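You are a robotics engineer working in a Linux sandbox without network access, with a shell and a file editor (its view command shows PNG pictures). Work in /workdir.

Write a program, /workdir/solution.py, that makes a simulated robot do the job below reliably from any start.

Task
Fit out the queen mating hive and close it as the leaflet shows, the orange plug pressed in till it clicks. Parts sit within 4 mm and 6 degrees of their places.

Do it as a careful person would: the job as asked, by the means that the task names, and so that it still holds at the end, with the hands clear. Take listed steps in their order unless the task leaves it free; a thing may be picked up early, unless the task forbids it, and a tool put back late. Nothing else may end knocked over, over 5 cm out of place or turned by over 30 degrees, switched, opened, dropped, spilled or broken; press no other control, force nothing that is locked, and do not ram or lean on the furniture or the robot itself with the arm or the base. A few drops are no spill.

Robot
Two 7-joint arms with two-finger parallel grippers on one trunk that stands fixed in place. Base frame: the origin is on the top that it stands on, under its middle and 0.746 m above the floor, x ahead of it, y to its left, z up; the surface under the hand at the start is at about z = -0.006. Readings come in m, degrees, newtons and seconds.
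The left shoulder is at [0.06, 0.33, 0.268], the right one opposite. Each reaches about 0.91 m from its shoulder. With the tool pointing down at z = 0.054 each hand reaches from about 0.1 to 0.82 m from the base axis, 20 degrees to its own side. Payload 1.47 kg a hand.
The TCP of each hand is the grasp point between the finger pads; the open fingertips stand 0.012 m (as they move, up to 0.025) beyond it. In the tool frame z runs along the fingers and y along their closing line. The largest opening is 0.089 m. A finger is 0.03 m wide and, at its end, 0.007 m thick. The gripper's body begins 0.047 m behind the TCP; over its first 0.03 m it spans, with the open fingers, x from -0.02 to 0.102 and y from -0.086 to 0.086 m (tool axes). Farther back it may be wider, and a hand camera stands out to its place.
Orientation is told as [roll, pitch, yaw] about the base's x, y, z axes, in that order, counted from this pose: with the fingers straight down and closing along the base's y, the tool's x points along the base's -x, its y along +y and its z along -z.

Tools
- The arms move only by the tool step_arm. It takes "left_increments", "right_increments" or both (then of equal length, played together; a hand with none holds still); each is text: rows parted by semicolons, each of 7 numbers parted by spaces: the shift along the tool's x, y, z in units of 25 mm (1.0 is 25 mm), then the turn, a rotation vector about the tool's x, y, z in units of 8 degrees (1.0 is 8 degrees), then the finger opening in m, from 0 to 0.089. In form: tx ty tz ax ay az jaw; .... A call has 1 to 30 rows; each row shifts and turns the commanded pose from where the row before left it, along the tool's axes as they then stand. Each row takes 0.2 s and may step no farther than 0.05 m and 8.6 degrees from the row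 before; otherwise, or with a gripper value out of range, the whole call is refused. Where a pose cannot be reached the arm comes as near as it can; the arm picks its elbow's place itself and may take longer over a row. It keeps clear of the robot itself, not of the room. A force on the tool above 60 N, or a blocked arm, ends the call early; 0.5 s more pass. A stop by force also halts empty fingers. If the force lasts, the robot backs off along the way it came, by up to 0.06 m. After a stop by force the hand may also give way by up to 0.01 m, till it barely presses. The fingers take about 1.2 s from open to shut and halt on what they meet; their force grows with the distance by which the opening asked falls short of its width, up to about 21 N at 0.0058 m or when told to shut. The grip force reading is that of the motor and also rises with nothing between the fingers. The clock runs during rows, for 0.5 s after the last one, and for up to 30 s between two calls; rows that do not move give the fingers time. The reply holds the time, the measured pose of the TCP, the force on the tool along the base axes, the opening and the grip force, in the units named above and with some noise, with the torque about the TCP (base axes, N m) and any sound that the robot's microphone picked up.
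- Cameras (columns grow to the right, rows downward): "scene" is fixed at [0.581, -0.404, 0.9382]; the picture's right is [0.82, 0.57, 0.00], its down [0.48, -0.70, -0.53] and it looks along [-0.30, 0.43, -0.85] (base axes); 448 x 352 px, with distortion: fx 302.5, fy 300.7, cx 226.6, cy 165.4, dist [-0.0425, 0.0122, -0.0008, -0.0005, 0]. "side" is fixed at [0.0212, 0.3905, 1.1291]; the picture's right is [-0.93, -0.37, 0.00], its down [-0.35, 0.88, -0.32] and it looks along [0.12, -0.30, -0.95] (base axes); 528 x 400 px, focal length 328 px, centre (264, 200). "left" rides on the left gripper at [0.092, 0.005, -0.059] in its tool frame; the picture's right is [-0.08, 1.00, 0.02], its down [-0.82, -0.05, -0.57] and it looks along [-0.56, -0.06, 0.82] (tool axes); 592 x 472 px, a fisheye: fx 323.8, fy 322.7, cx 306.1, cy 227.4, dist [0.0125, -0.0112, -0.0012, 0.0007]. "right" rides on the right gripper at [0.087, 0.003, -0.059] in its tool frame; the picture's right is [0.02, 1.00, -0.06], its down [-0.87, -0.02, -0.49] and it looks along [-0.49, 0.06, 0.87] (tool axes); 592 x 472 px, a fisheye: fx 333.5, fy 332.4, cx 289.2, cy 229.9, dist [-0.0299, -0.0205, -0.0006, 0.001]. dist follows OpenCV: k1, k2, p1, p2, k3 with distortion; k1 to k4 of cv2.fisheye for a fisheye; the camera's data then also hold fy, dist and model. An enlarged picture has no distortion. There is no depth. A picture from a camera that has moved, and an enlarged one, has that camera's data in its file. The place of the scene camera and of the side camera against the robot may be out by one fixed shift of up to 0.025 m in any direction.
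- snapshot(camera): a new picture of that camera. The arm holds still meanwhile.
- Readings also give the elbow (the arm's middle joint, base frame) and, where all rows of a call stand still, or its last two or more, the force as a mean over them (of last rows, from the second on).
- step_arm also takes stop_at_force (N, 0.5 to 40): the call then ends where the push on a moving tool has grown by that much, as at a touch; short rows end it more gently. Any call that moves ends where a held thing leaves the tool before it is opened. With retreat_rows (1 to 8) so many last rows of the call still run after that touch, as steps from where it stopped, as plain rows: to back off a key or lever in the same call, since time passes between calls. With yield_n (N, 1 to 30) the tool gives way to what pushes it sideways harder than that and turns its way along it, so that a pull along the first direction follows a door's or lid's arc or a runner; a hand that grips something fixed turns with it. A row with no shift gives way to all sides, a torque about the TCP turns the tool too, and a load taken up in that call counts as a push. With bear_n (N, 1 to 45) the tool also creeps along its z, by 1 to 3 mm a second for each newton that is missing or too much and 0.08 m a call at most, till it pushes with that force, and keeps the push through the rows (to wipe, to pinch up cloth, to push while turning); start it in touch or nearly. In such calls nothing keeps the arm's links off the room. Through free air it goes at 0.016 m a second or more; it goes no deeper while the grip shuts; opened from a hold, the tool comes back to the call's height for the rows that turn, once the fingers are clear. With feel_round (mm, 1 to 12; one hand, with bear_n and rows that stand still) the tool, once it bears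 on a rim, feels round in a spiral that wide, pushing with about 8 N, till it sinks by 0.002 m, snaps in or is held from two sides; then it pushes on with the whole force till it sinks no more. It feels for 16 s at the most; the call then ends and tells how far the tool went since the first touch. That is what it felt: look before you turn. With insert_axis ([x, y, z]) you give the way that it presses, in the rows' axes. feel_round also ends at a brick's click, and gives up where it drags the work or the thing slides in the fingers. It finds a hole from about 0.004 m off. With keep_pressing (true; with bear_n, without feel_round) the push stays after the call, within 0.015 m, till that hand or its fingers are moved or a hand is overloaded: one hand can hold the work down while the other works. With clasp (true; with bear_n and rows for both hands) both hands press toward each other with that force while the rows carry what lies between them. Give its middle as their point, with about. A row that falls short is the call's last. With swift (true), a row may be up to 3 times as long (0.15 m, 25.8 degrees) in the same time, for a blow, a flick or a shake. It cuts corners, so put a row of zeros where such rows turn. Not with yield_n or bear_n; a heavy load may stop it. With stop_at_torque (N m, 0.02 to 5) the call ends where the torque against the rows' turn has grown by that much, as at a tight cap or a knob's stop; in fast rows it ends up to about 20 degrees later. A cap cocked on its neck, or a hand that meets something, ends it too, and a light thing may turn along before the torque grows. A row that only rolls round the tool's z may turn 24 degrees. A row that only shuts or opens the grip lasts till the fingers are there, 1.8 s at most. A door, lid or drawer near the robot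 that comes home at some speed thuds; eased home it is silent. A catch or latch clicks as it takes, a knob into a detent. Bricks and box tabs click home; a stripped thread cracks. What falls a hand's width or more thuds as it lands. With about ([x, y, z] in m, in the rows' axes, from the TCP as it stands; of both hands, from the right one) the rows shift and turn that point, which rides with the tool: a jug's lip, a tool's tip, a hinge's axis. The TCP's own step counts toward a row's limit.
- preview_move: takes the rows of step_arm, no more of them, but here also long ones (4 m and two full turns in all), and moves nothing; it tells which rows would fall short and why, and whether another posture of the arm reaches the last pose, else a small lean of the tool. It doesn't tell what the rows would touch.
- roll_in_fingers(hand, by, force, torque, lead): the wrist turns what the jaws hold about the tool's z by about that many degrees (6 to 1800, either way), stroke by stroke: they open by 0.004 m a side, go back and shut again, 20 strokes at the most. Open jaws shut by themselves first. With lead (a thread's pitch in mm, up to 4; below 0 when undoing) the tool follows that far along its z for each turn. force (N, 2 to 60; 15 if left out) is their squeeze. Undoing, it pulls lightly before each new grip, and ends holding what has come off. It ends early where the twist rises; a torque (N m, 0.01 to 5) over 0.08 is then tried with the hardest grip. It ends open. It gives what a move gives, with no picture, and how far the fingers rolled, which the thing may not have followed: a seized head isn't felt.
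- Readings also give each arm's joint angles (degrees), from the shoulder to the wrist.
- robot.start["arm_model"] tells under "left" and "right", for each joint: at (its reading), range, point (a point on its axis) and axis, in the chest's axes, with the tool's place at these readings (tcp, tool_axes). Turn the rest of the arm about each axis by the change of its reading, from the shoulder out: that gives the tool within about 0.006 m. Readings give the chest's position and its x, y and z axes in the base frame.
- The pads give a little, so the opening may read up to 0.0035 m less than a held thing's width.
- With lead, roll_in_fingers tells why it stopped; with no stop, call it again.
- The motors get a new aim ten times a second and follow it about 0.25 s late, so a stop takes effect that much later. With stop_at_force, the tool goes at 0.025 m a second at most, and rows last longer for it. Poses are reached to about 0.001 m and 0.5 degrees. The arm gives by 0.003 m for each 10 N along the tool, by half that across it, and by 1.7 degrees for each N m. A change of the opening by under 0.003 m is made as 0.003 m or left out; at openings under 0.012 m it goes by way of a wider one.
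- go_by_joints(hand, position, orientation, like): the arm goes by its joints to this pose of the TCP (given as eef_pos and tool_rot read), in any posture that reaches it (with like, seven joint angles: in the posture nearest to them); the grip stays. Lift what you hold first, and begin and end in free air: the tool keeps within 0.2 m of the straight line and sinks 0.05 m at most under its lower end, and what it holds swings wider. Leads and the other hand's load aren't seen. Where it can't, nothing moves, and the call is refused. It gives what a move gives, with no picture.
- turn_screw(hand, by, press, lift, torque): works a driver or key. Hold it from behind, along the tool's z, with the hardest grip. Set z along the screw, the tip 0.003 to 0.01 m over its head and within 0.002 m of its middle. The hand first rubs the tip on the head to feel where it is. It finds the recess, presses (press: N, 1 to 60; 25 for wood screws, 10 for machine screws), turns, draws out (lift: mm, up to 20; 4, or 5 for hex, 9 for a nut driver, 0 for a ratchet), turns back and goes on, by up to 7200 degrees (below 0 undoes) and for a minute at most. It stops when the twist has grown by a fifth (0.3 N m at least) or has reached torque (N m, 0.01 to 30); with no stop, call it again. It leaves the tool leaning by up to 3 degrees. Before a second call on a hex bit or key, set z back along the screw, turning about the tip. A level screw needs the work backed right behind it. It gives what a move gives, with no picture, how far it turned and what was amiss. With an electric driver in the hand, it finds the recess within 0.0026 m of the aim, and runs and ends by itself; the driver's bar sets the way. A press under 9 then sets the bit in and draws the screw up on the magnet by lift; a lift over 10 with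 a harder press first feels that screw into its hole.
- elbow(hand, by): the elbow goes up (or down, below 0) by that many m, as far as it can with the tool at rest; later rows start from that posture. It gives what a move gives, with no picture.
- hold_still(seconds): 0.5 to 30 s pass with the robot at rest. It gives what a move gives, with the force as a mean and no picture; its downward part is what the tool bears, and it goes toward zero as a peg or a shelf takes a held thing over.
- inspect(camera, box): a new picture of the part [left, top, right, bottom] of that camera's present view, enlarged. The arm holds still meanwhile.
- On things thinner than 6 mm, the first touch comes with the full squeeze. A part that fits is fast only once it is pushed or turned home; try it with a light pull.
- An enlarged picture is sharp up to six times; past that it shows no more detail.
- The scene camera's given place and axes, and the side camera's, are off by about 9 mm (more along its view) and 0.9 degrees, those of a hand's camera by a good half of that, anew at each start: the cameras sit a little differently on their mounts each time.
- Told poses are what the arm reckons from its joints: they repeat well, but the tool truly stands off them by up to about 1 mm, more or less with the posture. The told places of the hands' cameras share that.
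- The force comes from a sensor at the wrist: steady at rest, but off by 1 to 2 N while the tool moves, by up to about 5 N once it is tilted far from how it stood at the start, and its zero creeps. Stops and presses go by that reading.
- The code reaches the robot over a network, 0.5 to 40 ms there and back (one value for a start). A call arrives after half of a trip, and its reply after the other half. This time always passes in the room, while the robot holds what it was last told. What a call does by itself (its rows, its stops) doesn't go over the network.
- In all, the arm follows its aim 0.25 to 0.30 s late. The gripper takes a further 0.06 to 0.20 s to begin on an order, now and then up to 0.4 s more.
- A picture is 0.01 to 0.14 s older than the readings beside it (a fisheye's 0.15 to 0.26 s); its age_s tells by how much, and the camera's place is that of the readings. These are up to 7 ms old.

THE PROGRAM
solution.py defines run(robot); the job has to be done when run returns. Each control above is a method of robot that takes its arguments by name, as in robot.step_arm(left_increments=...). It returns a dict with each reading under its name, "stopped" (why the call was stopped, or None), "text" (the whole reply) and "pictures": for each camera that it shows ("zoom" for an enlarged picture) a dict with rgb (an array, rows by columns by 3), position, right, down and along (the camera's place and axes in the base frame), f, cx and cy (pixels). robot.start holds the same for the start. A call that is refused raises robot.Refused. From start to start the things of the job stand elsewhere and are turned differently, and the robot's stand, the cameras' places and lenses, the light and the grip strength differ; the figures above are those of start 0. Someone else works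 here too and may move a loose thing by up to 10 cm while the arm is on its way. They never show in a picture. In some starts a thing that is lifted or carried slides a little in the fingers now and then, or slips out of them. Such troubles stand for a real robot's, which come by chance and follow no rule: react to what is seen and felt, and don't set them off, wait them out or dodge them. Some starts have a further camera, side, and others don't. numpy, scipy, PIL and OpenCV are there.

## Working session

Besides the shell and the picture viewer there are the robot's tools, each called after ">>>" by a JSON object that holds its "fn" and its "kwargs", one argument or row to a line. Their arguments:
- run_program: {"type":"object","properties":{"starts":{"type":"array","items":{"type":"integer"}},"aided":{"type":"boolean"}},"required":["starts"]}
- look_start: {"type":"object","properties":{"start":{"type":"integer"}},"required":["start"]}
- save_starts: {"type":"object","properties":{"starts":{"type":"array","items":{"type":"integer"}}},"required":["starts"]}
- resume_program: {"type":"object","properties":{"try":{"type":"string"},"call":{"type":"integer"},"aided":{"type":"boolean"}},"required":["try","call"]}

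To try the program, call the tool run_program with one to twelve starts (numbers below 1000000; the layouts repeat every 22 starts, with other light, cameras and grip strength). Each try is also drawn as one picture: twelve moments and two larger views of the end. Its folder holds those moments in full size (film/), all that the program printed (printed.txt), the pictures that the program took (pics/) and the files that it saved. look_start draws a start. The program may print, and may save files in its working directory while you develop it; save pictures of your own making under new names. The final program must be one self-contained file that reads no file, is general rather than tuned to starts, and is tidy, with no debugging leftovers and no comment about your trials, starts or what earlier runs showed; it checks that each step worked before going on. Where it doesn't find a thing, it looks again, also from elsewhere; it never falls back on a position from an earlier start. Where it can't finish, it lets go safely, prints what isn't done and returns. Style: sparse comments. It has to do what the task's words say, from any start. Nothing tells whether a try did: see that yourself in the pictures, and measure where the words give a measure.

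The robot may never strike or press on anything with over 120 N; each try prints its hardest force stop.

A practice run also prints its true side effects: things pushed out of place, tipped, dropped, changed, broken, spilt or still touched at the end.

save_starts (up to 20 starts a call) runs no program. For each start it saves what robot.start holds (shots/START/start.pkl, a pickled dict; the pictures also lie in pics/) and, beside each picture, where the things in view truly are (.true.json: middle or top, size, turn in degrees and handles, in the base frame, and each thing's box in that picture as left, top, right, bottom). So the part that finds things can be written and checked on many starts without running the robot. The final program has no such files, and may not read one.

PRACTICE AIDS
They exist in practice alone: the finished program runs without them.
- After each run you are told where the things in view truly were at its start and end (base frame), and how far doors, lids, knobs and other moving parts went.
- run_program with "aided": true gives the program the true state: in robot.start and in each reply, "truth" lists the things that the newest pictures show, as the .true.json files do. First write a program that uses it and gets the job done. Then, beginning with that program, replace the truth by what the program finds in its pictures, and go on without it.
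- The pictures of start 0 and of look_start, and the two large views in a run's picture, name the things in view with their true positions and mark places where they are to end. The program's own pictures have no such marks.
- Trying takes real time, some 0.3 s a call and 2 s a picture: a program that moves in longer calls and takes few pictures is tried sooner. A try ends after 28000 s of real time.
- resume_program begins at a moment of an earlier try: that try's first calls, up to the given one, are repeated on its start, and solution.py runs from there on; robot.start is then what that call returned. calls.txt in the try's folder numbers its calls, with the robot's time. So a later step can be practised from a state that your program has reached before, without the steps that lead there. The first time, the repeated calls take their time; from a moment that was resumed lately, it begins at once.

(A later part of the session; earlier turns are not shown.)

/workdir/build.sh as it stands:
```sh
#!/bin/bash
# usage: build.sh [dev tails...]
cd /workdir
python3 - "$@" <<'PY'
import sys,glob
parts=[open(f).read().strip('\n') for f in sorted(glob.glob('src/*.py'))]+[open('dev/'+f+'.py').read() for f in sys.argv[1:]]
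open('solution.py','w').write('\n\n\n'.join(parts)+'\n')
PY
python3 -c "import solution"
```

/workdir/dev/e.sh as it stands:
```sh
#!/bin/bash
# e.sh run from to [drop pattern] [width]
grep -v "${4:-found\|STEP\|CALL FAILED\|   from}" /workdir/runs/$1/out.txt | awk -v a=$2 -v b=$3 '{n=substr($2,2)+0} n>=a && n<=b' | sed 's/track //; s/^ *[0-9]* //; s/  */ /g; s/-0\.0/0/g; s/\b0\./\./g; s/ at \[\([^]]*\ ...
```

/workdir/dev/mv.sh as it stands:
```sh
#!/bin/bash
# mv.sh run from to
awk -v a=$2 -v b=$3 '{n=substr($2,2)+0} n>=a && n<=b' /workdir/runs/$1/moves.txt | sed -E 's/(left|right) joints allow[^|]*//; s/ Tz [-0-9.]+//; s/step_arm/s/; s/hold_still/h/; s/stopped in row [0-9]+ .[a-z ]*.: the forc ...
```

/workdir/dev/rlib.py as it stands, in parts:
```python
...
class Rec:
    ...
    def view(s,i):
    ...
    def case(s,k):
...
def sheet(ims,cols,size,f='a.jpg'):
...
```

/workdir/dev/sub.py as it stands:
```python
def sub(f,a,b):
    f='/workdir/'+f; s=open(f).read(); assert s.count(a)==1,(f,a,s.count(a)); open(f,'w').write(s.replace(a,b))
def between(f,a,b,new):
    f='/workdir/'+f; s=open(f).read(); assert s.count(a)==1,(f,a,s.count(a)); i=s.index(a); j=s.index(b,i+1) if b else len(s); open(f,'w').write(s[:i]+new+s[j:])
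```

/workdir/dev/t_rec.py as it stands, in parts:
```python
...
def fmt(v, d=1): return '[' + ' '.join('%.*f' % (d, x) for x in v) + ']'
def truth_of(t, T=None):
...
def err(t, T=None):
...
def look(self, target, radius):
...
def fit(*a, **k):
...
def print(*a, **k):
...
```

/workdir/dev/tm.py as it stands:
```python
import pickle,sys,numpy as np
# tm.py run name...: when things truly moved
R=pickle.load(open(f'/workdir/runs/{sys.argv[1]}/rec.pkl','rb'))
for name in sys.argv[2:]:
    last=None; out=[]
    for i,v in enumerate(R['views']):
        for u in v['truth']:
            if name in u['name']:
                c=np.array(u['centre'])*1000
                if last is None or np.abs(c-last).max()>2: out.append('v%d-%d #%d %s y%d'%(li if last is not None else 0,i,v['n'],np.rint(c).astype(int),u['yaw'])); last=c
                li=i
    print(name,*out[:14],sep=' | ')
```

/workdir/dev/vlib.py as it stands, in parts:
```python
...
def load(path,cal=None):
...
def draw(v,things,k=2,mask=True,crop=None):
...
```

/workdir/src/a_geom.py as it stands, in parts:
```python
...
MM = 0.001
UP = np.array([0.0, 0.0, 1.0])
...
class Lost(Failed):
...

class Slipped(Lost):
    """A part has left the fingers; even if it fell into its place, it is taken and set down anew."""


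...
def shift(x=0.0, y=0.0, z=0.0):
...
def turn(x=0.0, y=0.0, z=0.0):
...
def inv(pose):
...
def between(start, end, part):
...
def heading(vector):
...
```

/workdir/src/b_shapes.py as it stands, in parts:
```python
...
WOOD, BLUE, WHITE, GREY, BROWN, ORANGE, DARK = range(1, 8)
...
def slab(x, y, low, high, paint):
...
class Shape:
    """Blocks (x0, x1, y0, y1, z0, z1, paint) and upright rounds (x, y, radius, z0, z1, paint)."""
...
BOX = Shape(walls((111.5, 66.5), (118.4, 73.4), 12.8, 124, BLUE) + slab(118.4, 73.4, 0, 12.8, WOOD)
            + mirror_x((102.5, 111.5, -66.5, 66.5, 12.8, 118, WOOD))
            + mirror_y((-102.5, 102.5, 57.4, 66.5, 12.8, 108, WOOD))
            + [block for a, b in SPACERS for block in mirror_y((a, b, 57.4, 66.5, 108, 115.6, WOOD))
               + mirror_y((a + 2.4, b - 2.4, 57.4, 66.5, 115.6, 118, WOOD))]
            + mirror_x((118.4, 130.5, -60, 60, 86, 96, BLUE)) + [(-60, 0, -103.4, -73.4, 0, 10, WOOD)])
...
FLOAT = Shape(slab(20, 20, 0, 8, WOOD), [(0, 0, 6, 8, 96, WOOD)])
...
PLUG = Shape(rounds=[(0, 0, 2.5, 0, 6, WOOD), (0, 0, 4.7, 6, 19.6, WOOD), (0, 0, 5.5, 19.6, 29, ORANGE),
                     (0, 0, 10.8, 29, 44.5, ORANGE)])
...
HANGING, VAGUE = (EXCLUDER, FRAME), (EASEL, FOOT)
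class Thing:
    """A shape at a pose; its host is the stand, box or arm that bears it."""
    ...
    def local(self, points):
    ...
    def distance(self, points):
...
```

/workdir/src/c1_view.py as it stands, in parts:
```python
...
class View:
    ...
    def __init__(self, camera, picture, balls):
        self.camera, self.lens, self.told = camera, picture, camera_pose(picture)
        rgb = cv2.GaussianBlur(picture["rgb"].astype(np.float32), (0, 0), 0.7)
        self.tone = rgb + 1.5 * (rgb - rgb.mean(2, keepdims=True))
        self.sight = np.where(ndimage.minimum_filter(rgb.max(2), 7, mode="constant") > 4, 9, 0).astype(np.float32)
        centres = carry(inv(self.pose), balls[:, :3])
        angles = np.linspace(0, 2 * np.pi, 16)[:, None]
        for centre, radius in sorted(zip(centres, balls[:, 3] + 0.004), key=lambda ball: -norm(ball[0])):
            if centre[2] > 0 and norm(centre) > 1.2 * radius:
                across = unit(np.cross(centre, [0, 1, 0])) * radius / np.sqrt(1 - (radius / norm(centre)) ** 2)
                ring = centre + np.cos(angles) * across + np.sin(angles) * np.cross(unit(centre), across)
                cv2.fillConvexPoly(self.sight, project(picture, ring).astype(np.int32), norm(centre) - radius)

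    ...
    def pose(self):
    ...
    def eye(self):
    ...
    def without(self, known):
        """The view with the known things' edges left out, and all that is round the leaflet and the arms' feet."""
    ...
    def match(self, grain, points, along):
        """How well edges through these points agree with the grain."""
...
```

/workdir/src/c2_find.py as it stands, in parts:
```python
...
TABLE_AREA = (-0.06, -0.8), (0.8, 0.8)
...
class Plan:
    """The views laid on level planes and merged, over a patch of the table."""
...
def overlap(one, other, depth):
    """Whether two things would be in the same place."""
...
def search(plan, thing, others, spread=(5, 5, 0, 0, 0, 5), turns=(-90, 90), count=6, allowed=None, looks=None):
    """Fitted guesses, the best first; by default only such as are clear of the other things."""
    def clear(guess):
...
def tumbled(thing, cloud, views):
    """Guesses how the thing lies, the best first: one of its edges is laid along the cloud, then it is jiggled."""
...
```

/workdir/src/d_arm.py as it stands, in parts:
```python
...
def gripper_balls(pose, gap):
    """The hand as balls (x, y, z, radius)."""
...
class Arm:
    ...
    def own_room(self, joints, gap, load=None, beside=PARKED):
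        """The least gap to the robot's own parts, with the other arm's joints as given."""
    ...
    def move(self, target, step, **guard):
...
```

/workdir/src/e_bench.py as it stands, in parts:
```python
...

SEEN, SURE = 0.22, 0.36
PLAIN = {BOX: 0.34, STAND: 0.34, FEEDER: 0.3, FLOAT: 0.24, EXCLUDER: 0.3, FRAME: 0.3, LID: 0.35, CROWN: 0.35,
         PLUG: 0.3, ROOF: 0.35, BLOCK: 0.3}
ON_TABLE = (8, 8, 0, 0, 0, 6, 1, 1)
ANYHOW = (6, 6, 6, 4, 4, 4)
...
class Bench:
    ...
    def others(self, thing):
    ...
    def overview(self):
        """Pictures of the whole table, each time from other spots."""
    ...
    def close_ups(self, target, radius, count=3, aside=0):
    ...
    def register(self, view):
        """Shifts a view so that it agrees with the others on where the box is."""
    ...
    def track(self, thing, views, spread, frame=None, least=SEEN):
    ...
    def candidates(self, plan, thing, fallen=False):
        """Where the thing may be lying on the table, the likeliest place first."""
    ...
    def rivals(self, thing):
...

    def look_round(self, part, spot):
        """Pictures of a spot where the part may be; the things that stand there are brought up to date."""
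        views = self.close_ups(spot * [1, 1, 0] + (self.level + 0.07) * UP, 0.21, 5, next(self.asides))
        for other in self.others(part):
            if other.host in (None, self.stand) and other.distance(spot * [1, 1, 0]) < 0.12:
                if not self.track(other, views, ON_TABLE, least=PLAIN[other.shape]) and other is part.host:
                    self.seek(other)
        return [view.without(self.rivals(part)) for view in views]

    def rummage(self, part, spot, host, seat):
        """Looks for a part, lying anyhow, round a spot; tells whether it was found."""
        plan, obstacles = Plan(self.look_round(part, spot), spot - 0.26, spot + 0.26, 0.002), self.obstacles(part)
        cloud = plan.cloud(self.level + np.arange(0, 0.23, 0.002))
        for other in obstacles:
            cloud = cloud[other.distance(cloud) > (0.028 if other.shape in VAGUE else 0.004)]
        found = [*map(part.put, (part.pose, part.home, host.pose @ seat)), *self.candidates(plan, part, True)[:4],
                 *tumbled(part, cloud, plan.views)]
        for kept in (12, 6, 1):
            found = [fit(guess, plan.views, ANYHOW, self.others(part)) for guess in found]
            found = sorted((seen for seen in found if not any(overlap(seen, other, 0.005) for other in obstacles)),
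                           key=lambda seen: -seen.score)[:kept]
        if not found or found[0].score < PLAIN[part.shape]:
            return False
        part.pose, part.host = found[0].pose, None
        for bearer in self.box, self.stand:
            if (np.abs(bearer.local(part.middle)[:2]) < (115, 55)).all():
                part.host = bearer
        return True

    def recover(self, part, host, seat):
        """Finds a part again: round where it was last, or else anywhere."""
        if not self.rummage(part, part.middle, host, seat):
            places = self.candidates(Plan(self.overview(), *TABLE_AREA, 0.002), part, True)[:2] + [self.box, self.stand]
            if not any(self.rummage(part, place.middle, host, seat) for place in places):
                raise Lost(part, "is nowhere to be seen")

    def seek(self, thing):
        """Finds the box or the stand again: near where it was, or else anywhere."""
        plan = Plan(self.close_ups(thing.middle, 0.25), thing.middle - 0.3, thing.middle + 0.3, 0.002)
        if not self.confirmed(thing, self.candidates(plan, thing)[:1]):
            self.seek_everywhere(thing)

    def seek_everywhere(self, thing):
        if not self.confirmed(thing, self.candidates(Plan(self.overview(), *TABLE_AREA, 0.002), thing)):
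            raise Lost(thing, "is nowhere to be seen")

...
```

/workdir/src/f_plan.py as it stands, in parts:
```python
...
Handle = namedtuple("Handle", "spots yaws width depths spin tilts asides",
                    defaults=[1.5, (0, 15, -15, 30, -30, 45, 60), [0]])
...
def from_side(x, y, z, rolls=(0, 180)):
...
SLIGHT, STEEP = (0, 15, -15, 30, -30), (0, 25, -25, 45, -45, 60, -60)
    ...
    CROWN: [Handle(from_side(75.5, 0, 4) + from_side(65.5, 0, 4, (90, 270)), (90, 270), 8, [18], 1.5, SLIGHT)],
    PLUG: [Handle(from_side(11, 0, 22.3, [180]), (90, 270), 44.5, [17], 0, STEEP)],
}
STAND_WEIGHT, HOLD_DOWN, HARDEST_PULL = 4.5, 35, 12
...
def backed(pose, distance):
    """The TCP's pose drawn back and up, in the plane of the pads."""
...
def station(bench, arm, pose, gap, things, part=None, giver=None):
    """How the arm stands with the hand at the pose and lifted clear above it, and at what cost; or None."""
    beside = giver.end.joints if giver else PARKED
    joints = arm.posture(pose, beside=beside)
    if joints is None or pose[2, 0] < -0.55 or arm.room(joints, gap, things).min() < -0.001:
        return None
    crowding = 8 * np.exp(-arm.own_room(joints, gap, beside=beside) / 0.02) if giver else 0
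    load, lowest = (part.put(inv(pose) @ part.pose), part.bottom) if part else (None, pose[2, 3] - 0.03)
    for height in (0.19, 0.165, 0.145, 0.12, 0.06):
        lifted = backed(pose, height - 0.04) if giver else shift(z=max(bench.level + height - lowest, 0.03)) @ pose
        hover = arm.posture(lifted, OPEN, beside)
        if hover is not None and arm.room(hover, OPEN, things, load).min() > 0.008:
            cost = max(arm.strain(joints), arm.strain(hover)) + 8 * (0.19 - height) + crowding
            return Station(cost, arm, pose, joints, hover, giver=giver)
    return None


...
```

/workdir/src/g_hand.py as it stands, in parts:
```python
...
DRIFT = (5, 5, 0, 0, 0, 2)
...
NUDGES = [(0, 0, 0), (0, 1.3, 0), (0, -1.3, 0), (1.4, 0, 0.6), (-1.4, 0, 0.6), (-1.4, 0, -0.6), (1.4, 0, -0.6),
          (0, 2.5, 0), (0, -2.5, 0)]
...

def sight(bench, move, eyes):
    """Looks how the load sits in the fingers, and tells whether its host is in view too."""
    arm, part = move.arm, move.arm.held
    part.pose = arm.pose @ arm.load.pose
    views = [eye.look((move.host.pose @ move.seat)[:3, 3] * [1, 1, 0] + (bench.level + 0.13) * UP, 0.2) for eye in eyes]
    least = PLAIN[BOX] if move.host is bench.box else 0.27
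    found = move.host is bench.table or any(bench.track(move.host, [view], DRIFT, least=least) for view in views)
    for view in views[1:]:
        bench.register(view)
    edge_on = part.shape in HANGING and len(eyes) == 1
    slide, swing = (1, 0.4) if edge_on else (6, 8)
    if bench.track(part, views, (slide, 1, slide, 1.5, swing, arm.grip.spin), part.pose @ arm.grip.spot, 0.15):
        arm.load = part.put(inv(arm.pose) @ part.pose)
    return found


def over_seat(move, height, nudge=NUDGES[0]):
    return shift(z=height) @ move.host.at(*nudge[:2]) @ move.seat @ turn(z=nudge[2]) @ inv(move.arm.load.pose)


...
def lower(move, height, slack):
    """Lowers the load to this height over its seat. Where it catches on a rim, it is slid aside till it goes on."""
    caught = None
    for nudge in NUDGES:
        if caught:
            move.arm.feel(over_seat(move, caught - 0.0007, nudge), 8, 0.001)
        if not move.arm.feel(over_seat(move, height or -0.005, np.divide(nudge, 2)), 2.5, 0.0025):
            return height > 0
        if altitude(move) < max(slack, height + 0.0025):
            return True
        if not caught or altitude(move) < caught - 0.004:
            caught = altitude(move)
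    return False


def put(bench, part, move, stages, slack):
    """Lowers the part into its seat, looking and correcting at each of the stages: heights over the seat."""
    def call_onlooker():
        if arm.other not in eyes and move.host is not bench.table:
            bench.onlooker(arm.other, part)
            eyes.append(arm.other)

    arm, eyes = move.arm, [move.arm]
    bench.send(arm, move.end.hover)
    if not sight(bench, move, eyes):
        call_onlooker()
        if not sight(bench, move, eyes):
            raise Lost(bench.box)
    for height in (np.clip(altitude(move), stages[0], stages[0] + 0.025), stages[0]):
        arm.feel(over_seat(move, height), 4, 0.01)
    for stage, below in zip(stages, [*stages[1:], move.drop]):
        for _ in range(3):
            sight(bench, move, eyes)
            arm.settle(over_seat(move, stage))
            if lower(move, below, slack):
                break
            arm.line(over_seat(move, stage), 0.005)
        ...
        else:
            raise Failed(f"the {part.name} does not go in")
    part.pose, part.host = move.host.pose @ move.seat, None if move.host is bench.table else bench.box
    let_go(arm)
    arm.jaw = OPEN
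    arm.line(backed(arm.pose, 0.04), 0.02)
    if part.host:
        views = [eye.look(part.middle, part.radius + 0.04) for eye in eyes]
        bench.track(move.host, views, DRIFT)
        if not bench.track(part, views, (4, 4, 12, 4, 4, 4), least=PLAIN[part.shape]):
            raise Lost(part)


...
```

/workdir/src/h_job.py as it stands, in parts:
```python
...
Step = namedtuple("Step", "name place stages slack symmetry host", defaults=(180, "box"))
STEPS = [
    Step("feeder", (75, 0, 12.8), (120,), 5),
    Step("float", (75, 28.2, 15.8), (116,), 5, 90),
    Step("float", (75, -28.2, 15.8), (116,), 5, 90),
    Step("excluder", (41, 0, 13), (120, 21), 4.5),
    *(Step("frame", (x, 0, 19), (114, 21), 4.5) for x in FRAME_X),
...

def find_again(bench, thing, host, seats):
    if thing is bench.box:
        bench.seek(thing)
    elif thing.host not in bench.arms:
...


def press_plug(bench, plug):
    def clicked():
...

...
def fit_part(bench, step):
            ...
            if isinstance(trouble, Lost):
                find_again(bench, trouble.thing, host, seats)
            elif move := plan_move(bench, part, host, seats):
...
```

```bash
cd /workdir && cat > dev/r27.py <<'E'
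import pickle,sys,numpy as np
R=pickle.load(open(f'/workdir/runs/{sys.argv[1]}/rec.pkl','rb'))
for v in R['views']:
    if v['n'] in map(int,sys.argv[2].split(',')):
        print(v['n'],*['%s %s y%d t%d'%(u['name'].split()[-1],np.rint(np.array(u['centre'])*1000).astype(int),u['yaw'],u['tilt']) for u in v['truth'] if any(n in u['name'] for n in sys.argv[3:])],sep=' | ')
E
python3 dev/r27.py 029_start125 303,391,411 "cork" syrup "hive box"; dev/mv.sh 029_start125 391 411 100; dev/e.sh 029_start117 150 520 "found\|CALL FAILED\|box  0" 150 | head -50
```

```text
 716 #391 r snapshot [374.5 -129.9 228.8] [0.4 0.5 -0.2] gap 11.6 taken
 717 #392 r s [375.1 -129.0 229.8] [0.7 0.6 0.0] gap 11.6 miss [0.2 -0.0 0.5]0.5 
 718 #393 r s [375.0 -128.8 229.7] [0.7 0.7 -0.2] gap 11.6 miss [-0.1 0.1 0.0]0.3 
 720 #394 r s [374.9 -128.3 207.3] [0.6 0.5 -0.1] gap 11.6 miss [-0.1 0.5 94.7]0.2 TOUCH
 721 #395 r s [376.0 -128.4 207.2] [0.6 0.5 -0.4] gap 11.6 miss [-0.3 0.5 0.6]0.2 
 725 #396 r s [376.1 -129.6 175.1] [0.9 0.1 0.2] gap 11.6 miss [0.4 -0.8 62.5]0.4 TOUCH
 726 #397 r s [374.5 -128.3 175.5] [1.3 -0.4 2.3] gap 11.6 miss [0.7 0.3 1.1]0.2 
 727 #398 r s [374.1 -128.1 175.1] [0.5 0.3 0.1] gap 11.6 miss [-0.3 0.6 62.5]0.1 TOUCH
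 728 #399 r s [374.5 -129.5 175.1] [0.8 0.7 0.2] gap 11.6 miss [-0.3 0.6 0.7]0.4 
 733 #400 r s [375.1 -129.2 126.7] [0.3 1.1 0.5] gap 11.6 miss [0.2 0.2 14.1]0.2 TOUCH
 734 #401 r s [375.2 -127.2 126.7] [1.2 0.0 1.8] gap 11.6 miss [0.0 0.2 0.7]0.1 
 735 #402 r s [375.0 -127.0 126.6] [0.5 0.5 0.7] gap 11.6 miss [-0.1 1.1 14.0]0.2 TOUCH
 736 #403 r s [375.3 -127.0 126.5] [0.7 0.2 2.7] gap 11.6 miss [0.0 0.4 0.5]0.1 
 737 #404 r s [375.2 -126.9 126.3] [0.6 0.7 0.3] gap 11.6 miss [0.0 1.2 13.7]0.3 TOUCH
 738 #405 r s [374.6 -131.0 126.8] [0.6 0.6 0.3] gap 11.6 miss [-0.3 -0.9 0.8]0.2 
 740 #406 r s [374.8 -130.3 120.6] [0.6 0.4 -0.3] gap 11.6 miss [-0.2 -0.9 8.0]0.5 TOUCH
 740 #407 r s [374.9 -130.2 120.5] [0.4 0.5 -0.2] gap 15.2 miss [0.1 0.1 -0.1]0.0 
 742 #408 r s [375.1 -129.6 156.2] [0.6 0.3 -0.3] gap 15.2 miss [0.4 0.6 0.7]0.1 
 744 #409 r s [374.9 -124.3 195.1] [0.7 0.5 0.2] gap 59.6 miss [-0.6 -0.0 -0.4]0.3 
 745 #410 r h [374.9 -124.4 195.1] [0.5 0.3 -0.1] gap 59.6 
 745 #411 r inspect [374.9 -124.4 195.1] [0.5 0.3 -0.1] gap 59.6 1.44 times; it has an f, cx and cy 
#152 14 float .30 d [-1.1 -.6 0] [0 .0 0] err [0 -.7 1.5] y8.7 t100/99 
#155 15 float .29 d [.2 0 0] [.0 0 .2] err [.2 -.8 1.5] y8.9 t100/99 
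#171 16 float held .19 d [-.3 .9 -.9] [-.7 .2 -.3] err [-.5 -.4 -.3] y45.0 t35/34 NOT SEEN
#171 SAY float: the float is not where it was
#172 PLAN 3 float HANDOVER w11 s37 left to box slant 35/0 drop 2 cost 4.1 
#179 17 float held .26 d [-.3 .8 -1.7] [.5 .4 .1] err [.6 -1.3 -1.0] y35.0 t55/54 
#182 18 float held .29 d [.4 -.5 -.3] [-.2 .1 -.4] err [1.0 -1.8 -1.3] y34.8 t55/54 
#197 20 float held .16 d [4.1 .1 -.7] [.1 -4.5 .7] err [-1.5 .8 -1.5] y-43.1 t4/5 
#201 22 float held .15 d [-6.9 .3 .5] [.2 8.1 .1] err [6.1 -.2 -1.8] y-43.4 t8/0 
#226 24 float held .14 d [-7.0 .4 -1.7] [.3 8.8 -.9] err [14.1 -2.7 -4.1] y-43.3 t8/13 NOT SEEN
#249 26 float held .16 d [-9.0 .6 4.6] [.6 8.4 0] err [18.2 -3.1 .6] y-41.5 t9/16 
#269 SAY float: the float does not go in
#271 PLAN 4 float left to box slant 4/12 drop 4 cost .4 
#275 28 float held .10 d [.9 .0 -.2] [.0 -.5 -.5] err [17.7 -2.5 -3.6] y-39.9 t1/26 NOT SEEN
#279 30 float held .20 d [-8.8 -.8 -2.6] [-.9 6.6 .4] err [28.2 -3.2 -5.4] y-38.5 t6/26 
#304 32 float held .18 d [-8.9 .0 4.4] [.0 8.3 .6] err [36.2 -5.0 -4.1] y-35.7 t8/33 
#329 34 float held .15 d [-9.7 -.4 2.5] [-.5 9.0 -.9] err [45.9 -6.7 -8.1] y-32.5 t9/45 NOT SEEN
#347 SAY float: the float does not go in
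#349 PLAN 5 float left to box slant 27/27 drop 12 cost 3.1 
#353 36 float held .07 d [-4.2 .1 -2.1] [.1 3.8 .7] err [-6.9 -42.8 -15.2] y-27.0 t4/53 NOT SEEN
#357 38 float held .13 d [-7.9 .4 -3.4] [.4 7.2 -.9] err [-7.3 -46.7 -17.9] y-29.0 t7/53 NOT SEEN
#381 40 float held .13 d [-10.5 -.1 -3.2] [-.2 8.3 -1.5] err [-6.8 -51.1 -19.1] y-28.9 t8/57 NOT SEEN
#404 42 float held .07 d [-9.2 .1 -3.1] [-.1 8.7 -6.0] err [-8.2 -50.4 -18.6] y-34.0 t9/56 NOT SEEN
#425 SAY float: the float does not go in
#427 PLAN 6 float left to box slant 27/27 drop 12 cost 3.1 
#431 44 float held .09 d [-8.4 -.5 -2.0] [-.5 6.9 1.2] err [-7.9 -48.2 -19.0] y-25.7 t7/58 NOT SEEN
#435 46 float held .15 d [-11.2 -.2 -3.1] [-.1 9.1 -5.7] err [-9.4 -51.7 -19.0] y-33.4 t9/57 
#445 48 float .03 d [.1 .6 7.9] [-.4 .1 .0] err [-10.7 -84.1 10.1] y32.6 t0/0 NOT SEEN
#445 SAY float: the float is not where it was
#466 50 stand .64 d [-.3 .4 .0] [.0 0 -.1] err [.3 -1.2 -1.4] y-.2 t0/0 
#466 RUMMAGE float False views 59-63 top .20 [-63.8 70.6 -15.2] y5.3 t119/0 at 404 -118 49 box 27s
#511 RUMMAGE float False views 72-76 top .21 [-57.8 -11.5 -27.9] y29.4 t87/0 at 404 -118 49 box 26sTraceback (most recent call last):
  File "/workdir/dev/r27.py", line 2, in <module>
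    R=pickle.load(open(f'/workdir/runs/{sys.argv[1]}/rec.pkl','rb'))
                  ~~~~^^^^^^^^^^^^^^^^^^^^^^^^^^^^^^^^^^^^^^^^^^^^^
FileNotFoundError: [Errno 2] No such file or directory: '/workdir/runs/029_start125/rec.pkl'
```

```bash
cd /workdir && cat > dev/catches.py <<'E'
import re,sys,glob,collections
tot=collections.Counter(); n=collections.Counter(); who=collections.defaultdict(list)
for r in sorted(sum((glob.glob('/workdir/runs/'+p) for p in sys.argv[1:]),[])):
    try: out=open(r+'/out.txt').read(); mv=open(r+'/moves.txt').read().split('\n')
    except: continue
    steps=[(int(a),int(b),c) for a,b,c in re.findall(r'#(\d+) STEP (\d+) (\w+)',out)]+[(10**9,0,'')]
    held=[int(a) for a in re.findall(r'#(\d+) +track \d+ [a-z ]+ held',out)]
    for (a,k,name),(b,_,_) in zip(steps,steps[1:]):
        h=[x for x in held if a<x<=b]
        if not h: continue
        c=0
        for l in mv:
            m=re.match(r' *\d+ #(\d+) .*miss \[\S+ \S+ (\S+)\].*changed by as much',l)
            if m and h[0]<int(m[1])<=b and float(m[2])>11: c+=1
        n[name]+=1; tot[name]+=c>0
        if c: who[name].append(r.split('start')[1]+':%d'%c)
for k in n: print(k,tot[k],'/',n[k],*who[k])
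E
python3 dev/catches.py '025*' '027*' '028*' '029*'; python3 dev/tm.py 029_start136 syrup;  python3 dev/tm.py 029_start117 syrup; for r in runs/02[579]*; do awk '/STEP/{s=$4} /track/ && $5=="box" {pb=1; next} /track/ && $5=="feeder" && $6!="held" && pb==1 && s==0 {printf "%s %s; ", $8, $9} {pb=0}' $r/out.txt; done
```

```text
feeder 0 / 29
float 9 / 51 78:7 100:2 102:9 114:8 117:216 117:2 117:72 125:34 136:159
frame 11 / 57 66:1 66:10 66:8 76:1 100:2 93:8 99:9 117:1 125:2 141:1 141:1
lid 0 / 14
crown 1 / 14 106:1
plug 13 / 13 66:1 68:1 73:1 76:1 100:1 106:1 109:1 99:1 114:1 117:1 119:1 141:2 152:3
roof 2 / 14 106:1 152:2
excluder 6 / 13 76:1 100:9 106:11 99:4 119:1 141:6
syrup | v0-0 #7 [ 182 -450   45] y-2 | v27-28 #132 [324 -28 235] y87 | v28-29 #136 [324 -27 173] y87 | v29-30 #146 [324 -30  56] y88 | v43-44 #259 [325 -27  56] y89 | v45-46 #286 [326 -30  56] y87 | v72-73 #634 [324 -27  56] y87
syrup | v0-0 #7 [ 141 -111   39] y-153 | v22-23 #99 [ 374 -110  228] y83 | v23-24 #103 [ 374 -109  163] y83 | v24-25 #110 [ 375 -110   50] y83 | v39-40 #224 [ 372 -110   50] y82 | v49-50 #353 [ 370 -107   50] y82 | v51-52 #379 [ 373 -110   50] y80 | v53-54 #402 [ 376 -114   50] y81
[0.4 0.3; [0.3 1.4; [-0.4 -0.6; [-0.7 -0.9; [-1.1 1.4; [0.1 0.7; [0.5 -2.0; [-0.1 2.1; [-2.2 0.8; [-2.4 1.5; [-0.4 0.2; [0.2 -1.5; [1.5 0.3; [2.7 0.3; [-0.1 -0.1; [-0.0 0.7; [0.8 -0.5; [-2.3 1.3; [0.0 0.2; [-0.0 0.2; [0.9 -0.2; [0.4 0.3; [0.3 -2.2; [-0.2 0.2; [0.2 0.3; 
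```

```bash
cd /workdir && for x in 027_start100:3 027_start106:3 027_start99:3 029_start141:3 025_start66:5 025_start66:6 027_start93:4 027_start93:5 027_start93:6 027_start93:7; do r=${x%:*}; k=${x#*:}; a=$(grep "STEP $k " runs/$r/out.txt | sed 's/.*#\([0-9]*\) .*/\1/'); b=$(grep "STEP $((k+1)) " runs/$r/out.txt | sed 's/.*#\([0-9]*\) .*/\1/'); echo -n "$x $a-$b: "; dev/mv.sh $r $a $b 200 | grep TOUCH | sed 's/.*#\([0-9]*\) .*miss \[\S* \S* \([^]]*\)\].*/\2/' | tr '\n' ' '; echo; done
```

```text
027_start100:3 259-696: 10.7 -69.3 71.1 71.5 71.0 71.1 71.1 71.1 71.2 71.2 70.9 2.6 2.7 2.6 2.5 
027_start106:3 197-530: 11.7 75.8 75.7 75.5 16.6 13.1 14.4 15.3 15.5 13.7 15.0 13.1 5.3 1.6 
027_start99:3 303-819: 10.2 -68.0 72.1 72.0 17.4 12.7 7.2 0.8 
029_start141:3 1152-1210: 67.3 67.1 66.7 51.9 38.9 31.5 0.0 
025_start66:5 723-773: 18.5 4.9 
025_start66:6 773-854: 67.1 66.2 67.4 66.9 66.8 22.1 1.9 11.9 10.9 11.4 11.6 11.0 11.3 11.0 6.2 
027_start93:4 673-757: 1.5 
027_start93:5 757-839: 24.1 24.3 23.1 23.5 23.6 23.4 23.3 23.2 6.9 
027_start93:6 839-: 
027_start93:7 -: 
```

```bash
cd /workdir && python3 - <<'E'
import re,glob,collections,numpy as np
T=collections.defaultdict(list);F=collections.defaultdict(list)
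for f in glob.glob('runs/029*/out.txt'):
    for l in open(f):
        m=re.search(r'RUMMAGE ([a-z ]+) (True|False).*top (\S+) \[(\S+) (\S+) (\S+)\]',l)
        if m:
            e=np.abs([float(m[i]) for i in (4,5,6)]).max(); (T if e<7 else F)[m[1]].append(float(m[3]))
for k in T: print(k,'T',sorted(T[k]),'F n=%d'%len(F[k]),sorted(F[k])[-12:])
E
grep -c RUMMAGE runs/029_start125/out.txt; grep "STEP\|GAVE\|DROP" runs/029_start125/out.txt | cut -c1-70 | tr '\n' ';'; echo; grep "STEP\|GAVE\|DROP" runs/029_start141/out.txt | cut -c1-70 | tr '\n' ';'
```

```text
feeder T [0.51, 0.52, 0.54, 0.55, 0.56, 0.56, 0.58, 0.59, 0.62, 0.63, 0.67, 0.72] F n=0 []
float T [0.28, 0.29, 0.31, 0.33, 0.34, 0.35, 0.36, 0.36, 0.36, 0.37, 0.38, 0.38, 0.38, 0.39, 0.39, 0.39, 0.39, 0.39, 0.4, 0.41, 0.42, 0.42, 0.43, 0.43, 0.44, 0.44, 0.46, 0.54] F n=52 [0.24, 0.24, 0.25, 0.25, 0.25, 0.26, 0.27, 0.27, 0.28, 0.28, 0.28, 0.32]
excluder T [0.57, 0.58, 0.58, 0.59, 0.61, 0.62, 0.62, 0.63, 0.65, 0.65] F n=0 []
frame T [0.39, 0.43, 0.47, 0.49, 0.5, 0.53, 0.54, 0.57] F n=0 []
crown board T [0.57] F n=0 []
plug T [0.39, 0.43, 0.66] F n=0 []
roof T [0.67] F n=0 []
359
 284 #171 STEP 0 feeder; 312 #187 DROP feeder 1.0 [402 -136 291]; 414 #236 STEP 1 float; 438 #249 DROP float 1.0 [432 -143 292]; 540 #303 STEP 2 float; 572 #319 DROP float 0.7 [382 -339 298];1750 #874 GAVE UP the float could not be put in its place;1784 #894 STEP 3 excluder;7221 #2880 GAVE UP the excluder could not be put in its place;7228 #2885 STEP 4 frame;12485 #4800 GAVE UP the frame could not be put in its place;12489 #4803 STEP 5 frame;17857 #6688 GAVE UP the frame could not be put in its place;17860 #6691 STEP 6 frame;23344 #8679 GAVE UP the frame could not be put in its place;23351 #8684 STEP 7 frame;
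 265 #160 STEP 0 feeder; 320 #192 STEP 1 float; 347 #207 DROP float 0.7 [359 233 297];2416 #1084 GAVE UP the float could not be put in its place;2422 #1088 STEP 2 float;2447 #1101 DROP float 0.5 [379 -247 286];2553 #1152 STEP 3 excluder;2630 #1210 STEP 4 frame;2669 #1236 DROP frame 1.0 [440 321 292];2747 #1277 STEP 5 frame;3066 #1464 STEP 6 frame;3107 #1492 DROP frame 0.3 [459 70 297];3306 #1593 STEP 7 frame;3372 #1639 STEP 8 lid;3415 #1669 STEP 9 crown board;3459 #1700 STEP 10 plug;3520 #1743 STEP 11 roof;
```

```bash
cd /workdir && cp -r src /tmp/src_029 && python3 - <<'E'
import sys; sys.path.insert(0,'dev')
from sub import *
sub('src/f_plan.py','''    PLUG: [Handle(from_side(11, 0, 22.3, [180]), (90, 270), 44.5, [17], 0, STEEP)],\n''','')
sub('src/f_plan.py','''    crowding = 8 * np.exp(-arm.own_room(joints, gap, beside=beside) / 0.02) if giver else 0
''','''    body = np.vstack([gripper_balls(backed(pose, distance), gap)[-6:] for distance in (0, 0.04)])
    crowding = 3 * np.exp(-min((thing.distance(body[:, :3]) - body[:, 3]).min() for thing in things) / 0.005)
    crowding += 8 * np.exp(-arm.own_room(joints, gap, beside=beside) / 0.02) if giver else 0
''')
sub('src/h_job.py','''    Step("float", (75, 28.2, 15.8), (116,), 5, 90),
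    Step("float", (75, -28.2, 15.8), (116,), 5, 90),
''','''    *(Step("float", (0, y, 3), (116,), 5, 90, "feeder") for y in (28.2, -28.2)),
''')
sub('src/h_job.py','Step("feeder", (75, 0, 12.8)','Step("feeder", (75.4, 0, 12.8)')
between('src/e_bench.py','    def look_round','    def seek(self','''    def look_round(self, part, spot):
        """Pictures of a spot where the part may be; the things that stand there are brought up to date."""
        views = self.close_ups(spot * [1, 1, 0] + (self.level + 0.07) * UP, 0.21, 5, next(self.asides))
        for other in self.others(part):
            if other.host not in self.arms and other.distance(spot * [1, 1, 0]) < 0.12:
                seen = self.track(other, views, ON_TABLE, least=PLAIN[other.shape])
                if other is part.host and not seen:
                    self.seek(other)
                    views = self.close_ups(part.middle, 0.21, 5)
        return [view.without(self.rivals(part)) for view in views]

    def rummage(self, part, spot, host, seat):
        """The best sighting of a part, lying anyhow, round a spot."""
        plan, obstacles = Plan(self.look_round(part, spot), spot - 0.26, spot + 0.26, 0.002), self.obstacles(part)
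        cloud = plan.cloud(self.level + np.arange(0, 0.23, 0.002))
        for other in obstacles:
            cloud = cloud[other.distance(cloud) > (0.028 if other.shape in VAGUE else 0.004)]
        found = [*map(part.put, (part.pose, part.home, host.pose @ seat)), *self.candidates(plan, part, True)[:4],
                 *tumbled(part, cloud, plan.views)]
        for kept in (12, 6, 1):
            found = [fit(guess, plan.views, ANYHOW, self.others(part)) for guess in found]
            found = sorted((seen for seen in found if not any(overlap(seen, other, 0.005) for other in obstacles)),
                           key=lambda seen: -seen.score)[:kept]
        return found[0] if found else part.put(part.pose)

    def likely_spots(self, part):
        yield part.middle
        for place in self.candidates(Plan(self.overview(), *TABLE_AREA, 0.002), part, True)[:3] + [self.box, self.stand]:
            yield place.middle

    def recover(self, part, host, seat):
        """Finds a part again: round where it was last, or else anywhere."""
        best = part.put(part.pose)
        for spot in self.likely_spots(part):
            with suppress(Failed):
                best = max(best, self.rummage(part, spot, host, seat), key=lambda seen: seen.score)
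            if best.score > SURE:
                break
        if best.score < LIKELY:
            raise Gone(part)
        part.pose, part.score, part.host = best.pose, best.score, None
        for bearer in self.box, self.stand:
            if (np.abs(bearer.local(part.middle)[:2]) < (115, 55)).all():
                part.host = bearer

''')
sub('src/e_bench.py','SEEN, SURE = 0.22, 0.36','SEEN, LIKELY, SURE = 0.22, 0.285, 0.35')
sub('src/e_bench.py','''            raise Lost(thing, "is nowhere to be seen")''','''            raise Gone(thing)''')
sub('src/a_geom.py','''class Slipped(Lost):''','''class Gone(Lost):
    def __init__(self, thing):
        super().__init__(thing, "is nowhere to be seen")


class Slipped(Lost):''')
E
```

```text
(no output)
```

```bash
cd /workdir && python3 - <<'E'
import sys; sys.path.insert(0,'dev')
from sub import *
between('src/g_hand.py','def sight(','def over_seat','''def track_hosts(bench, host, views):
    """Brings the box, and the part in it that has the seat, up to date; gives what of them is missing."""
    def shows(thing, least):
        return any(bench.track(thing, [view], DRIFT, least=least) for view in views)

    missing = None if host is bench.table or shows(bench.box, PLAIN[BOX]) else bench.box
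    if host.host is bench.box:
        return None if shows(host, 0.27) else missing or host
    return missing


def track_load(bench, arm, views):
    """Finds how the load sits in the fingers; a float may have swung and spun far on its round stem."""
    part, spot = arm.held, arm.grip.spot
    part.pose = arm.pose @ arm.load.pose
    slide, swing = (1, 0.4) if part.shape in HANGING and len(views) == 1 else (6, 8)
    spread = slide, 1, slide, 1.5, swing, arm.grip.spin
    if part.shape is FLOAT:
        frames = [part.pose @ spot @ turn(y=y) @ turn(z=z) for y in (0, 13, -13, 26, -26) for z in (0, 30, -30)]
        scores = [fit(part.put(frame @ inv(spot)), views, spread, bench.others(part), frame).score for frame in frames]
        part.pose = frames[np.argmax(scores) if max(scores) > 1.2 * scores[0] else 0] @ inv(spot)
    if bench.track(part, views, spread, part.pose @ spot, 0.15):
        arm.load = part.put(inv(arm.pose) @ part.pose)


def sight(bench, move, eyes):
    """Looks at the load and its seat; gives what of the seat's bearers is missing."""
    move.arm.held.pose = move.arm.pose @ move.arm.load.pose
    views = [eye.look((move.host.pose @ move.seat)[:3, 3] * [1, 1, 0] + (bench.level + 0.13) * UP, 0.2) for eye in eyes]
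    missing = track_hosts(bench, move.host, views)
    for view in views[1:]:
        bench.register(view)
    track_load(bench, move.arm, views)
    return missing


''')
sub('src/g_hand.py','''    caught = None
    for nudge in NUDGES:
''','''    caught, would_swing = None, move.arm.held.shape is FLOAT
    for nudge in NUDGES[:1] if would_swing else NUDGES:
''')
sub('src/g_hand.py','''    if not sight(bench, move, eyes):
        call_onlooker()
        if not sight(bench, move, eyes):
            raise Lost(bench.box)
''','''    if sight(bench, move, eyes):
        call_onlooker()
        if missing := sight(bench, move, eyes):
            raise Lost(missing)
''')
sub('src/g_hand.py','''        bench.track(move.host, views, DRIFT)
''','''        track_hosts(bench, move.host, views)
''')
between('src/h_job.py','def find_again','def press_plug','''def find_again(bench, thing, seat):
    if thing is bench.box:
        bench.seek(thing)
    elif thing.host not in bench.arms:
        bench.recover(thing, seat)
    thing.pinched &= thing.host is bench.stand


''')
E
cat > dev/r28.py <<'E'
from rlib import *
# held floats: multi-start fit
class A: pass
for name in sys.argv[1:]:
    r=Rec(name); out=[]
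    for k,f in enumerate(r.fits):
        if f[0][0]=='float' and f[5] and f[4] is not None:
            t,V,spread,others,frame=r.case(k); spot=inv(t.pose)@frame
            frames=[frame@turn(y=y)@turn(z=z) for y in (0,13,-13,26,-26) for z in (0,30,-30)]
            S=[fit(t.put(fr@inv(spot)),V,spread,others,fr) for fr in frames]; sc=[s.score for s in S]; i=int(np.argmax(sc)) if max(sc)>1.2*sc[0] else 0
            if i: out.append('%d(%dv) %.2f->%.2f i%d %s => %s'%(k,len(V),sc[0],sc[i],i,err(S[0],V[0].truth),err(S[i],V[0].truth)))
            else: out.append('')
    print(name,len(out),*[o for o in out if o][:5],sep='\n  ' if any(out) else ' ')
E
sed -i 's/bench.recover(thing, seat)/bench.recover(thing, host, seat)/; s/def find_again(bench, thing, seat)/def find_again(bench, thing, host, seat)/; s/find_again(bench, trouble.thing, host, seats)/find_again(bench, trouble.thing, host, seats[0])/' src/h_job.py; ./build.sh t_common t_rec; cd dev; time python3 r28.py 029_start136 029_start117 025_start78 027_start102 028_start114 025_start68 027_start88 029_start152
```

```text
029_start136
  29
  20(2v) 0.18->0.38 i3 [-0.4 -2.1 -0.1] y-0.5 t7/16 => [-0.3 -0.2 0.5] y0.1 t16/16
  22(2v) 0.10->0.35 i9 [-0.4 -17.1 -5.0] y-1.7 t2/30 => [-0.4 0.3 -0.3] y-0.3 t31/30
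  24(1v) 0.11->0.17 i9 [-2.4 -37.9 -17.6] y-14.5 t9/58 => [-2.0 -8.0 -16.6] y-8.8 t32/58
  26(1v) 0.18->0.25 i3 [-0.9 -23.0 -19.6] y-16.5 t6/58 => [-0.8 -24.8 -18.5] y-14.7 t11/58
  30(2v) 0.07->0.16 i9 [0.5 -38.9 -21.8] y-16.1 t10/70 => [0.7 -25.7 -21.7] y-22.7 t16/70
029_start117
  18
  22(1v) 0.15->0.23 i1 [6.1 -0.2 -1.8] y-43.4 t8/0 => [-1.1 0.9 -2.4] y-4.5 t0/0
  24(2v) 0.14->0.29 i8 [-0.8 -0.1 -1.6] y-44.2 t8/13 => [0.9 -0.3 -0.1] y4.8 t14/13
  26(2v) 0.14->0.18 i9 [15.3 -2.9 -6.4] y-42.9 t9/16 => [21.7 -3.2 1.7] y-41.5 t25/16
  28(1v) 0.10->0.13 i13 [17.7 -2.5 -3.9] y-40.1 t1/26 => [5.3 -1.0 0.7] y-14.1 t25/26
  34(2v) 0.11->0.14 i3 [41.4 -6.0 -13.5] y-29.6 t8/45 => [49.4 -7.9 -4.9] y-31.5 t22/45
025_start78 5
027_start102
  5
  11(1v) 0.29->0.40 i3 [-1.0 0.7 0.0] y-0.2 t1/0 => [-2.6 1.1 1.9] y-0.7 t4/0
028_start114 4
025_start68 4
027_start88
  4
  21(1v) 0.38->0.47 i3 [-3.0 0.1 -2.2] y0.9 t0/1 => [-3.7 -0.0 1.4] y0.0 t4/1
029_start152 4
real	0m30.377s
user	0m58.595s
sys	0m0.267s
```

```bash
cd /workdir/dev && cat > r29.py <<'E'
from rlib import *
ims=[]
for name,k in (('027_start102',11),('027_start88',21),('029_start136',18)):
    r=Rec(name); t,V,spread,others,frame=r.case(k); v=V[0]; u,c=truth_of(t,v.truth)
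    s=fit(t,V,spread,others,frame)
    T=t.put(shift(*u['centre'])@turn(z=u['yaw'])@shift(z=-48*t.scale[0]*MM)); print(u['size'],t.scale[0],u['tilt'],fmt((t.middle-u['centre'])@v.tool[:3,:3]/MM),fmt((s.middle-u['centre'])@v.tool[:3,:3]/MM))
    ims+=[draw(v,[],3,False,T),draw(v,[T],3,True,T)]
sheet(ims[0::2]+ims[1::2],3,400)
E
python3 r29.py
```

```text
[0.042, 0.042, 0.1] 1.0469814161480597 0 [-0.0 -0.2 0.3] [-1.2 -0.3 0.3]
[0.041, 0.041, 0.098] 1.0171276789539339 1 [-2.5 -0.0 2.5] [-3.0 -0.4 2.2]
[0.039, 0.039, 0.093] 0.9647825775617184 1 [-0.6 -0.5 1.6] [-0.9 -0.6 1.7]
```

View /workdir/view/a.jpg

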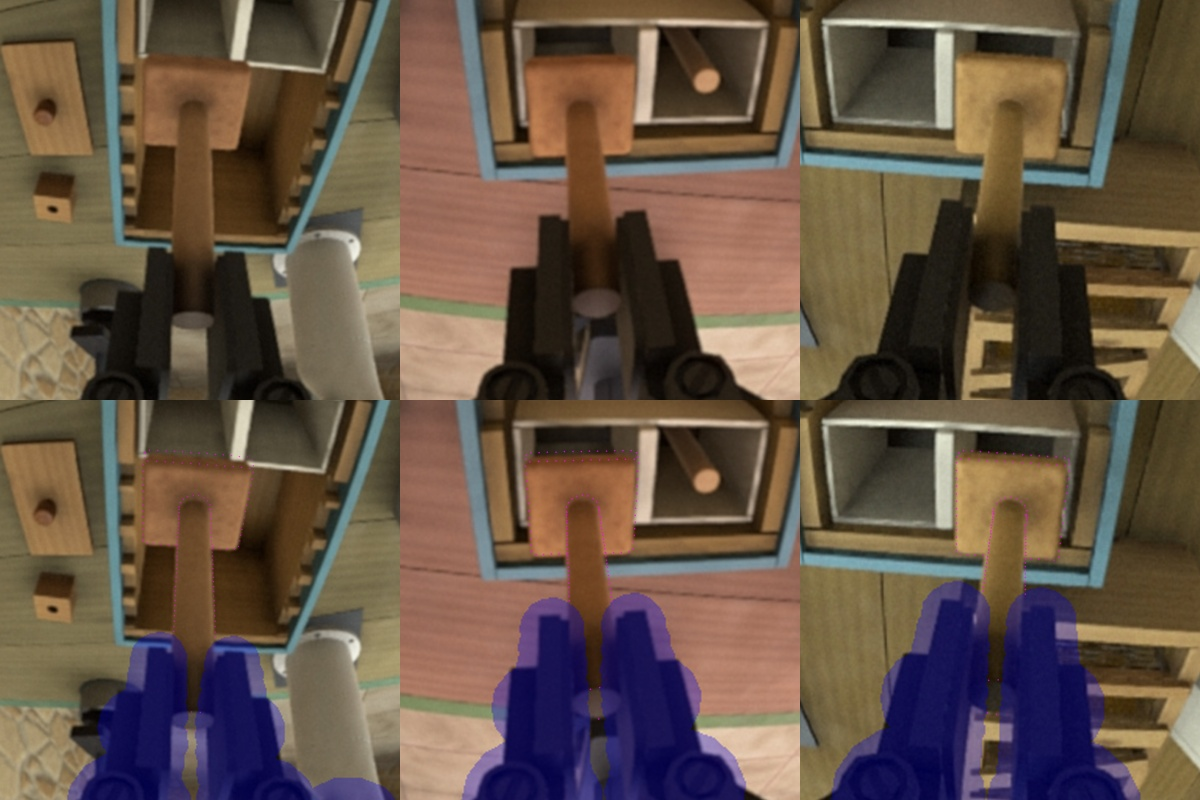

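```bash
cd /workdir && sed -i 's/zip(centres, balls\[:, 3\] + 0.004)/zip(centres, balls[:, 3] + np.minimum(balls[:, 3] * PADDING, 0.004))/' src/c1_view.py && sed -i '1a PADDING = 9' src/c1_view.py && ./build.sh t_common t_rec && cd dev && cat > r30.py <<'E'
from rlib import *
import collections,os
E=collections.defaultdict(list)
for p in sorted(glob.glob('/workdir/runs/02[5789]*/rec.pkl')):
    r=Rec(p.split('/')[-2])
    for k,f in enumerate(r.fits):
        if f[0][0]=='float' and f[5] and f[4] is not None and len(f[1])==1:
            for pad in (9,0.15):
                solution.PADDING=pad; r.cache.clear()
                t,V,spread,others,frame=r.case(k); v=V[0]; u,c=truth_of(t,v.truth)
                if u is None or u['tilt']>1 or abs((heading(t.pose[:3,0])-u['yaw']+45)%90-45)>10: continue
                for h,lo,hi in ((20,0,8),(19.6,0,8),(19.6,.5,7.5),(19.3,.5,7.5)):
                    t2=Thing('float',Shape(slab(h,h,lo,hi,WOOD),[(0,0,6,hi,96,WOOD)]),t.pose,t.scale); s=fit(t2,V,spread,others,frame)
                    base=np.array(u['centre'])-UP*0.048*t.scale[0]
                    E[pad,h,lo].append([*((s.pose[:3,3]-base)@v.tool[:3,:3]/MM),s.score])
for k in E:
    e=np.array(E[k]); print(k,len(e),'mean',e.mean(0),'sd',e.std(0),'max',np.abs(e).max(0))
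E
time python3 r30.py
```

```text
(9, 20, 0) 92 mean [-1.24 -0.26  1.58  0.42] sd [0.8  0.52 0.7  0.08] max [3.08 1.58 3.07 0.61]
(9, 19.6, 0) 92 mean [-0.68 -0.23  0.71  0.45] sd [0.78 0.55 0.64 0.06] max [2.44 1.58 2.24 0.6 ]
(9, 19.6, 0.5) 92 mean [-0.54 -0.23  0.3   0.44] sd [0.84 0.55 0.76 0.05] max [3.08 1.56 2.68 0.52]
(9, 19.3, 0.5) 92 mean [-0.19 -0.24 -0.26  0.39] sd [0.99 0.58 1.19 0.07] max [3.22 1.54 4.26 0.53]
(0.15, 20, 0) 92 mean [-1.22 -0.26  1.59  0.43] sd [0.81 0.51 0.69 0.07] max [3.1  1.54 3.34 0.6 ]
(0.15, 19.6, 0) 92 mean [-0.72 -0.22  0.83  0.45] sd [0.81 0.55 0.65 0.05] max [2.61 1.54 2.37 0.6 ]
(0.15, 19.6, 0.5) 92 mean [-0.6  -0.22  0.48  0.44] sd [0.86 0.55 0.71 0.04] max [3.2  1.52 2.26 0.53]
(0.15, 19.3, 0.5) 92 mean [-0.34 -0.24  0.12  0.39] sd [1.03 0.6  0.94 0.06] max [3.2  1.59 2.73 0.49]
real	0m26.685s
user	0m46.662s
sys	0m0.507s
```

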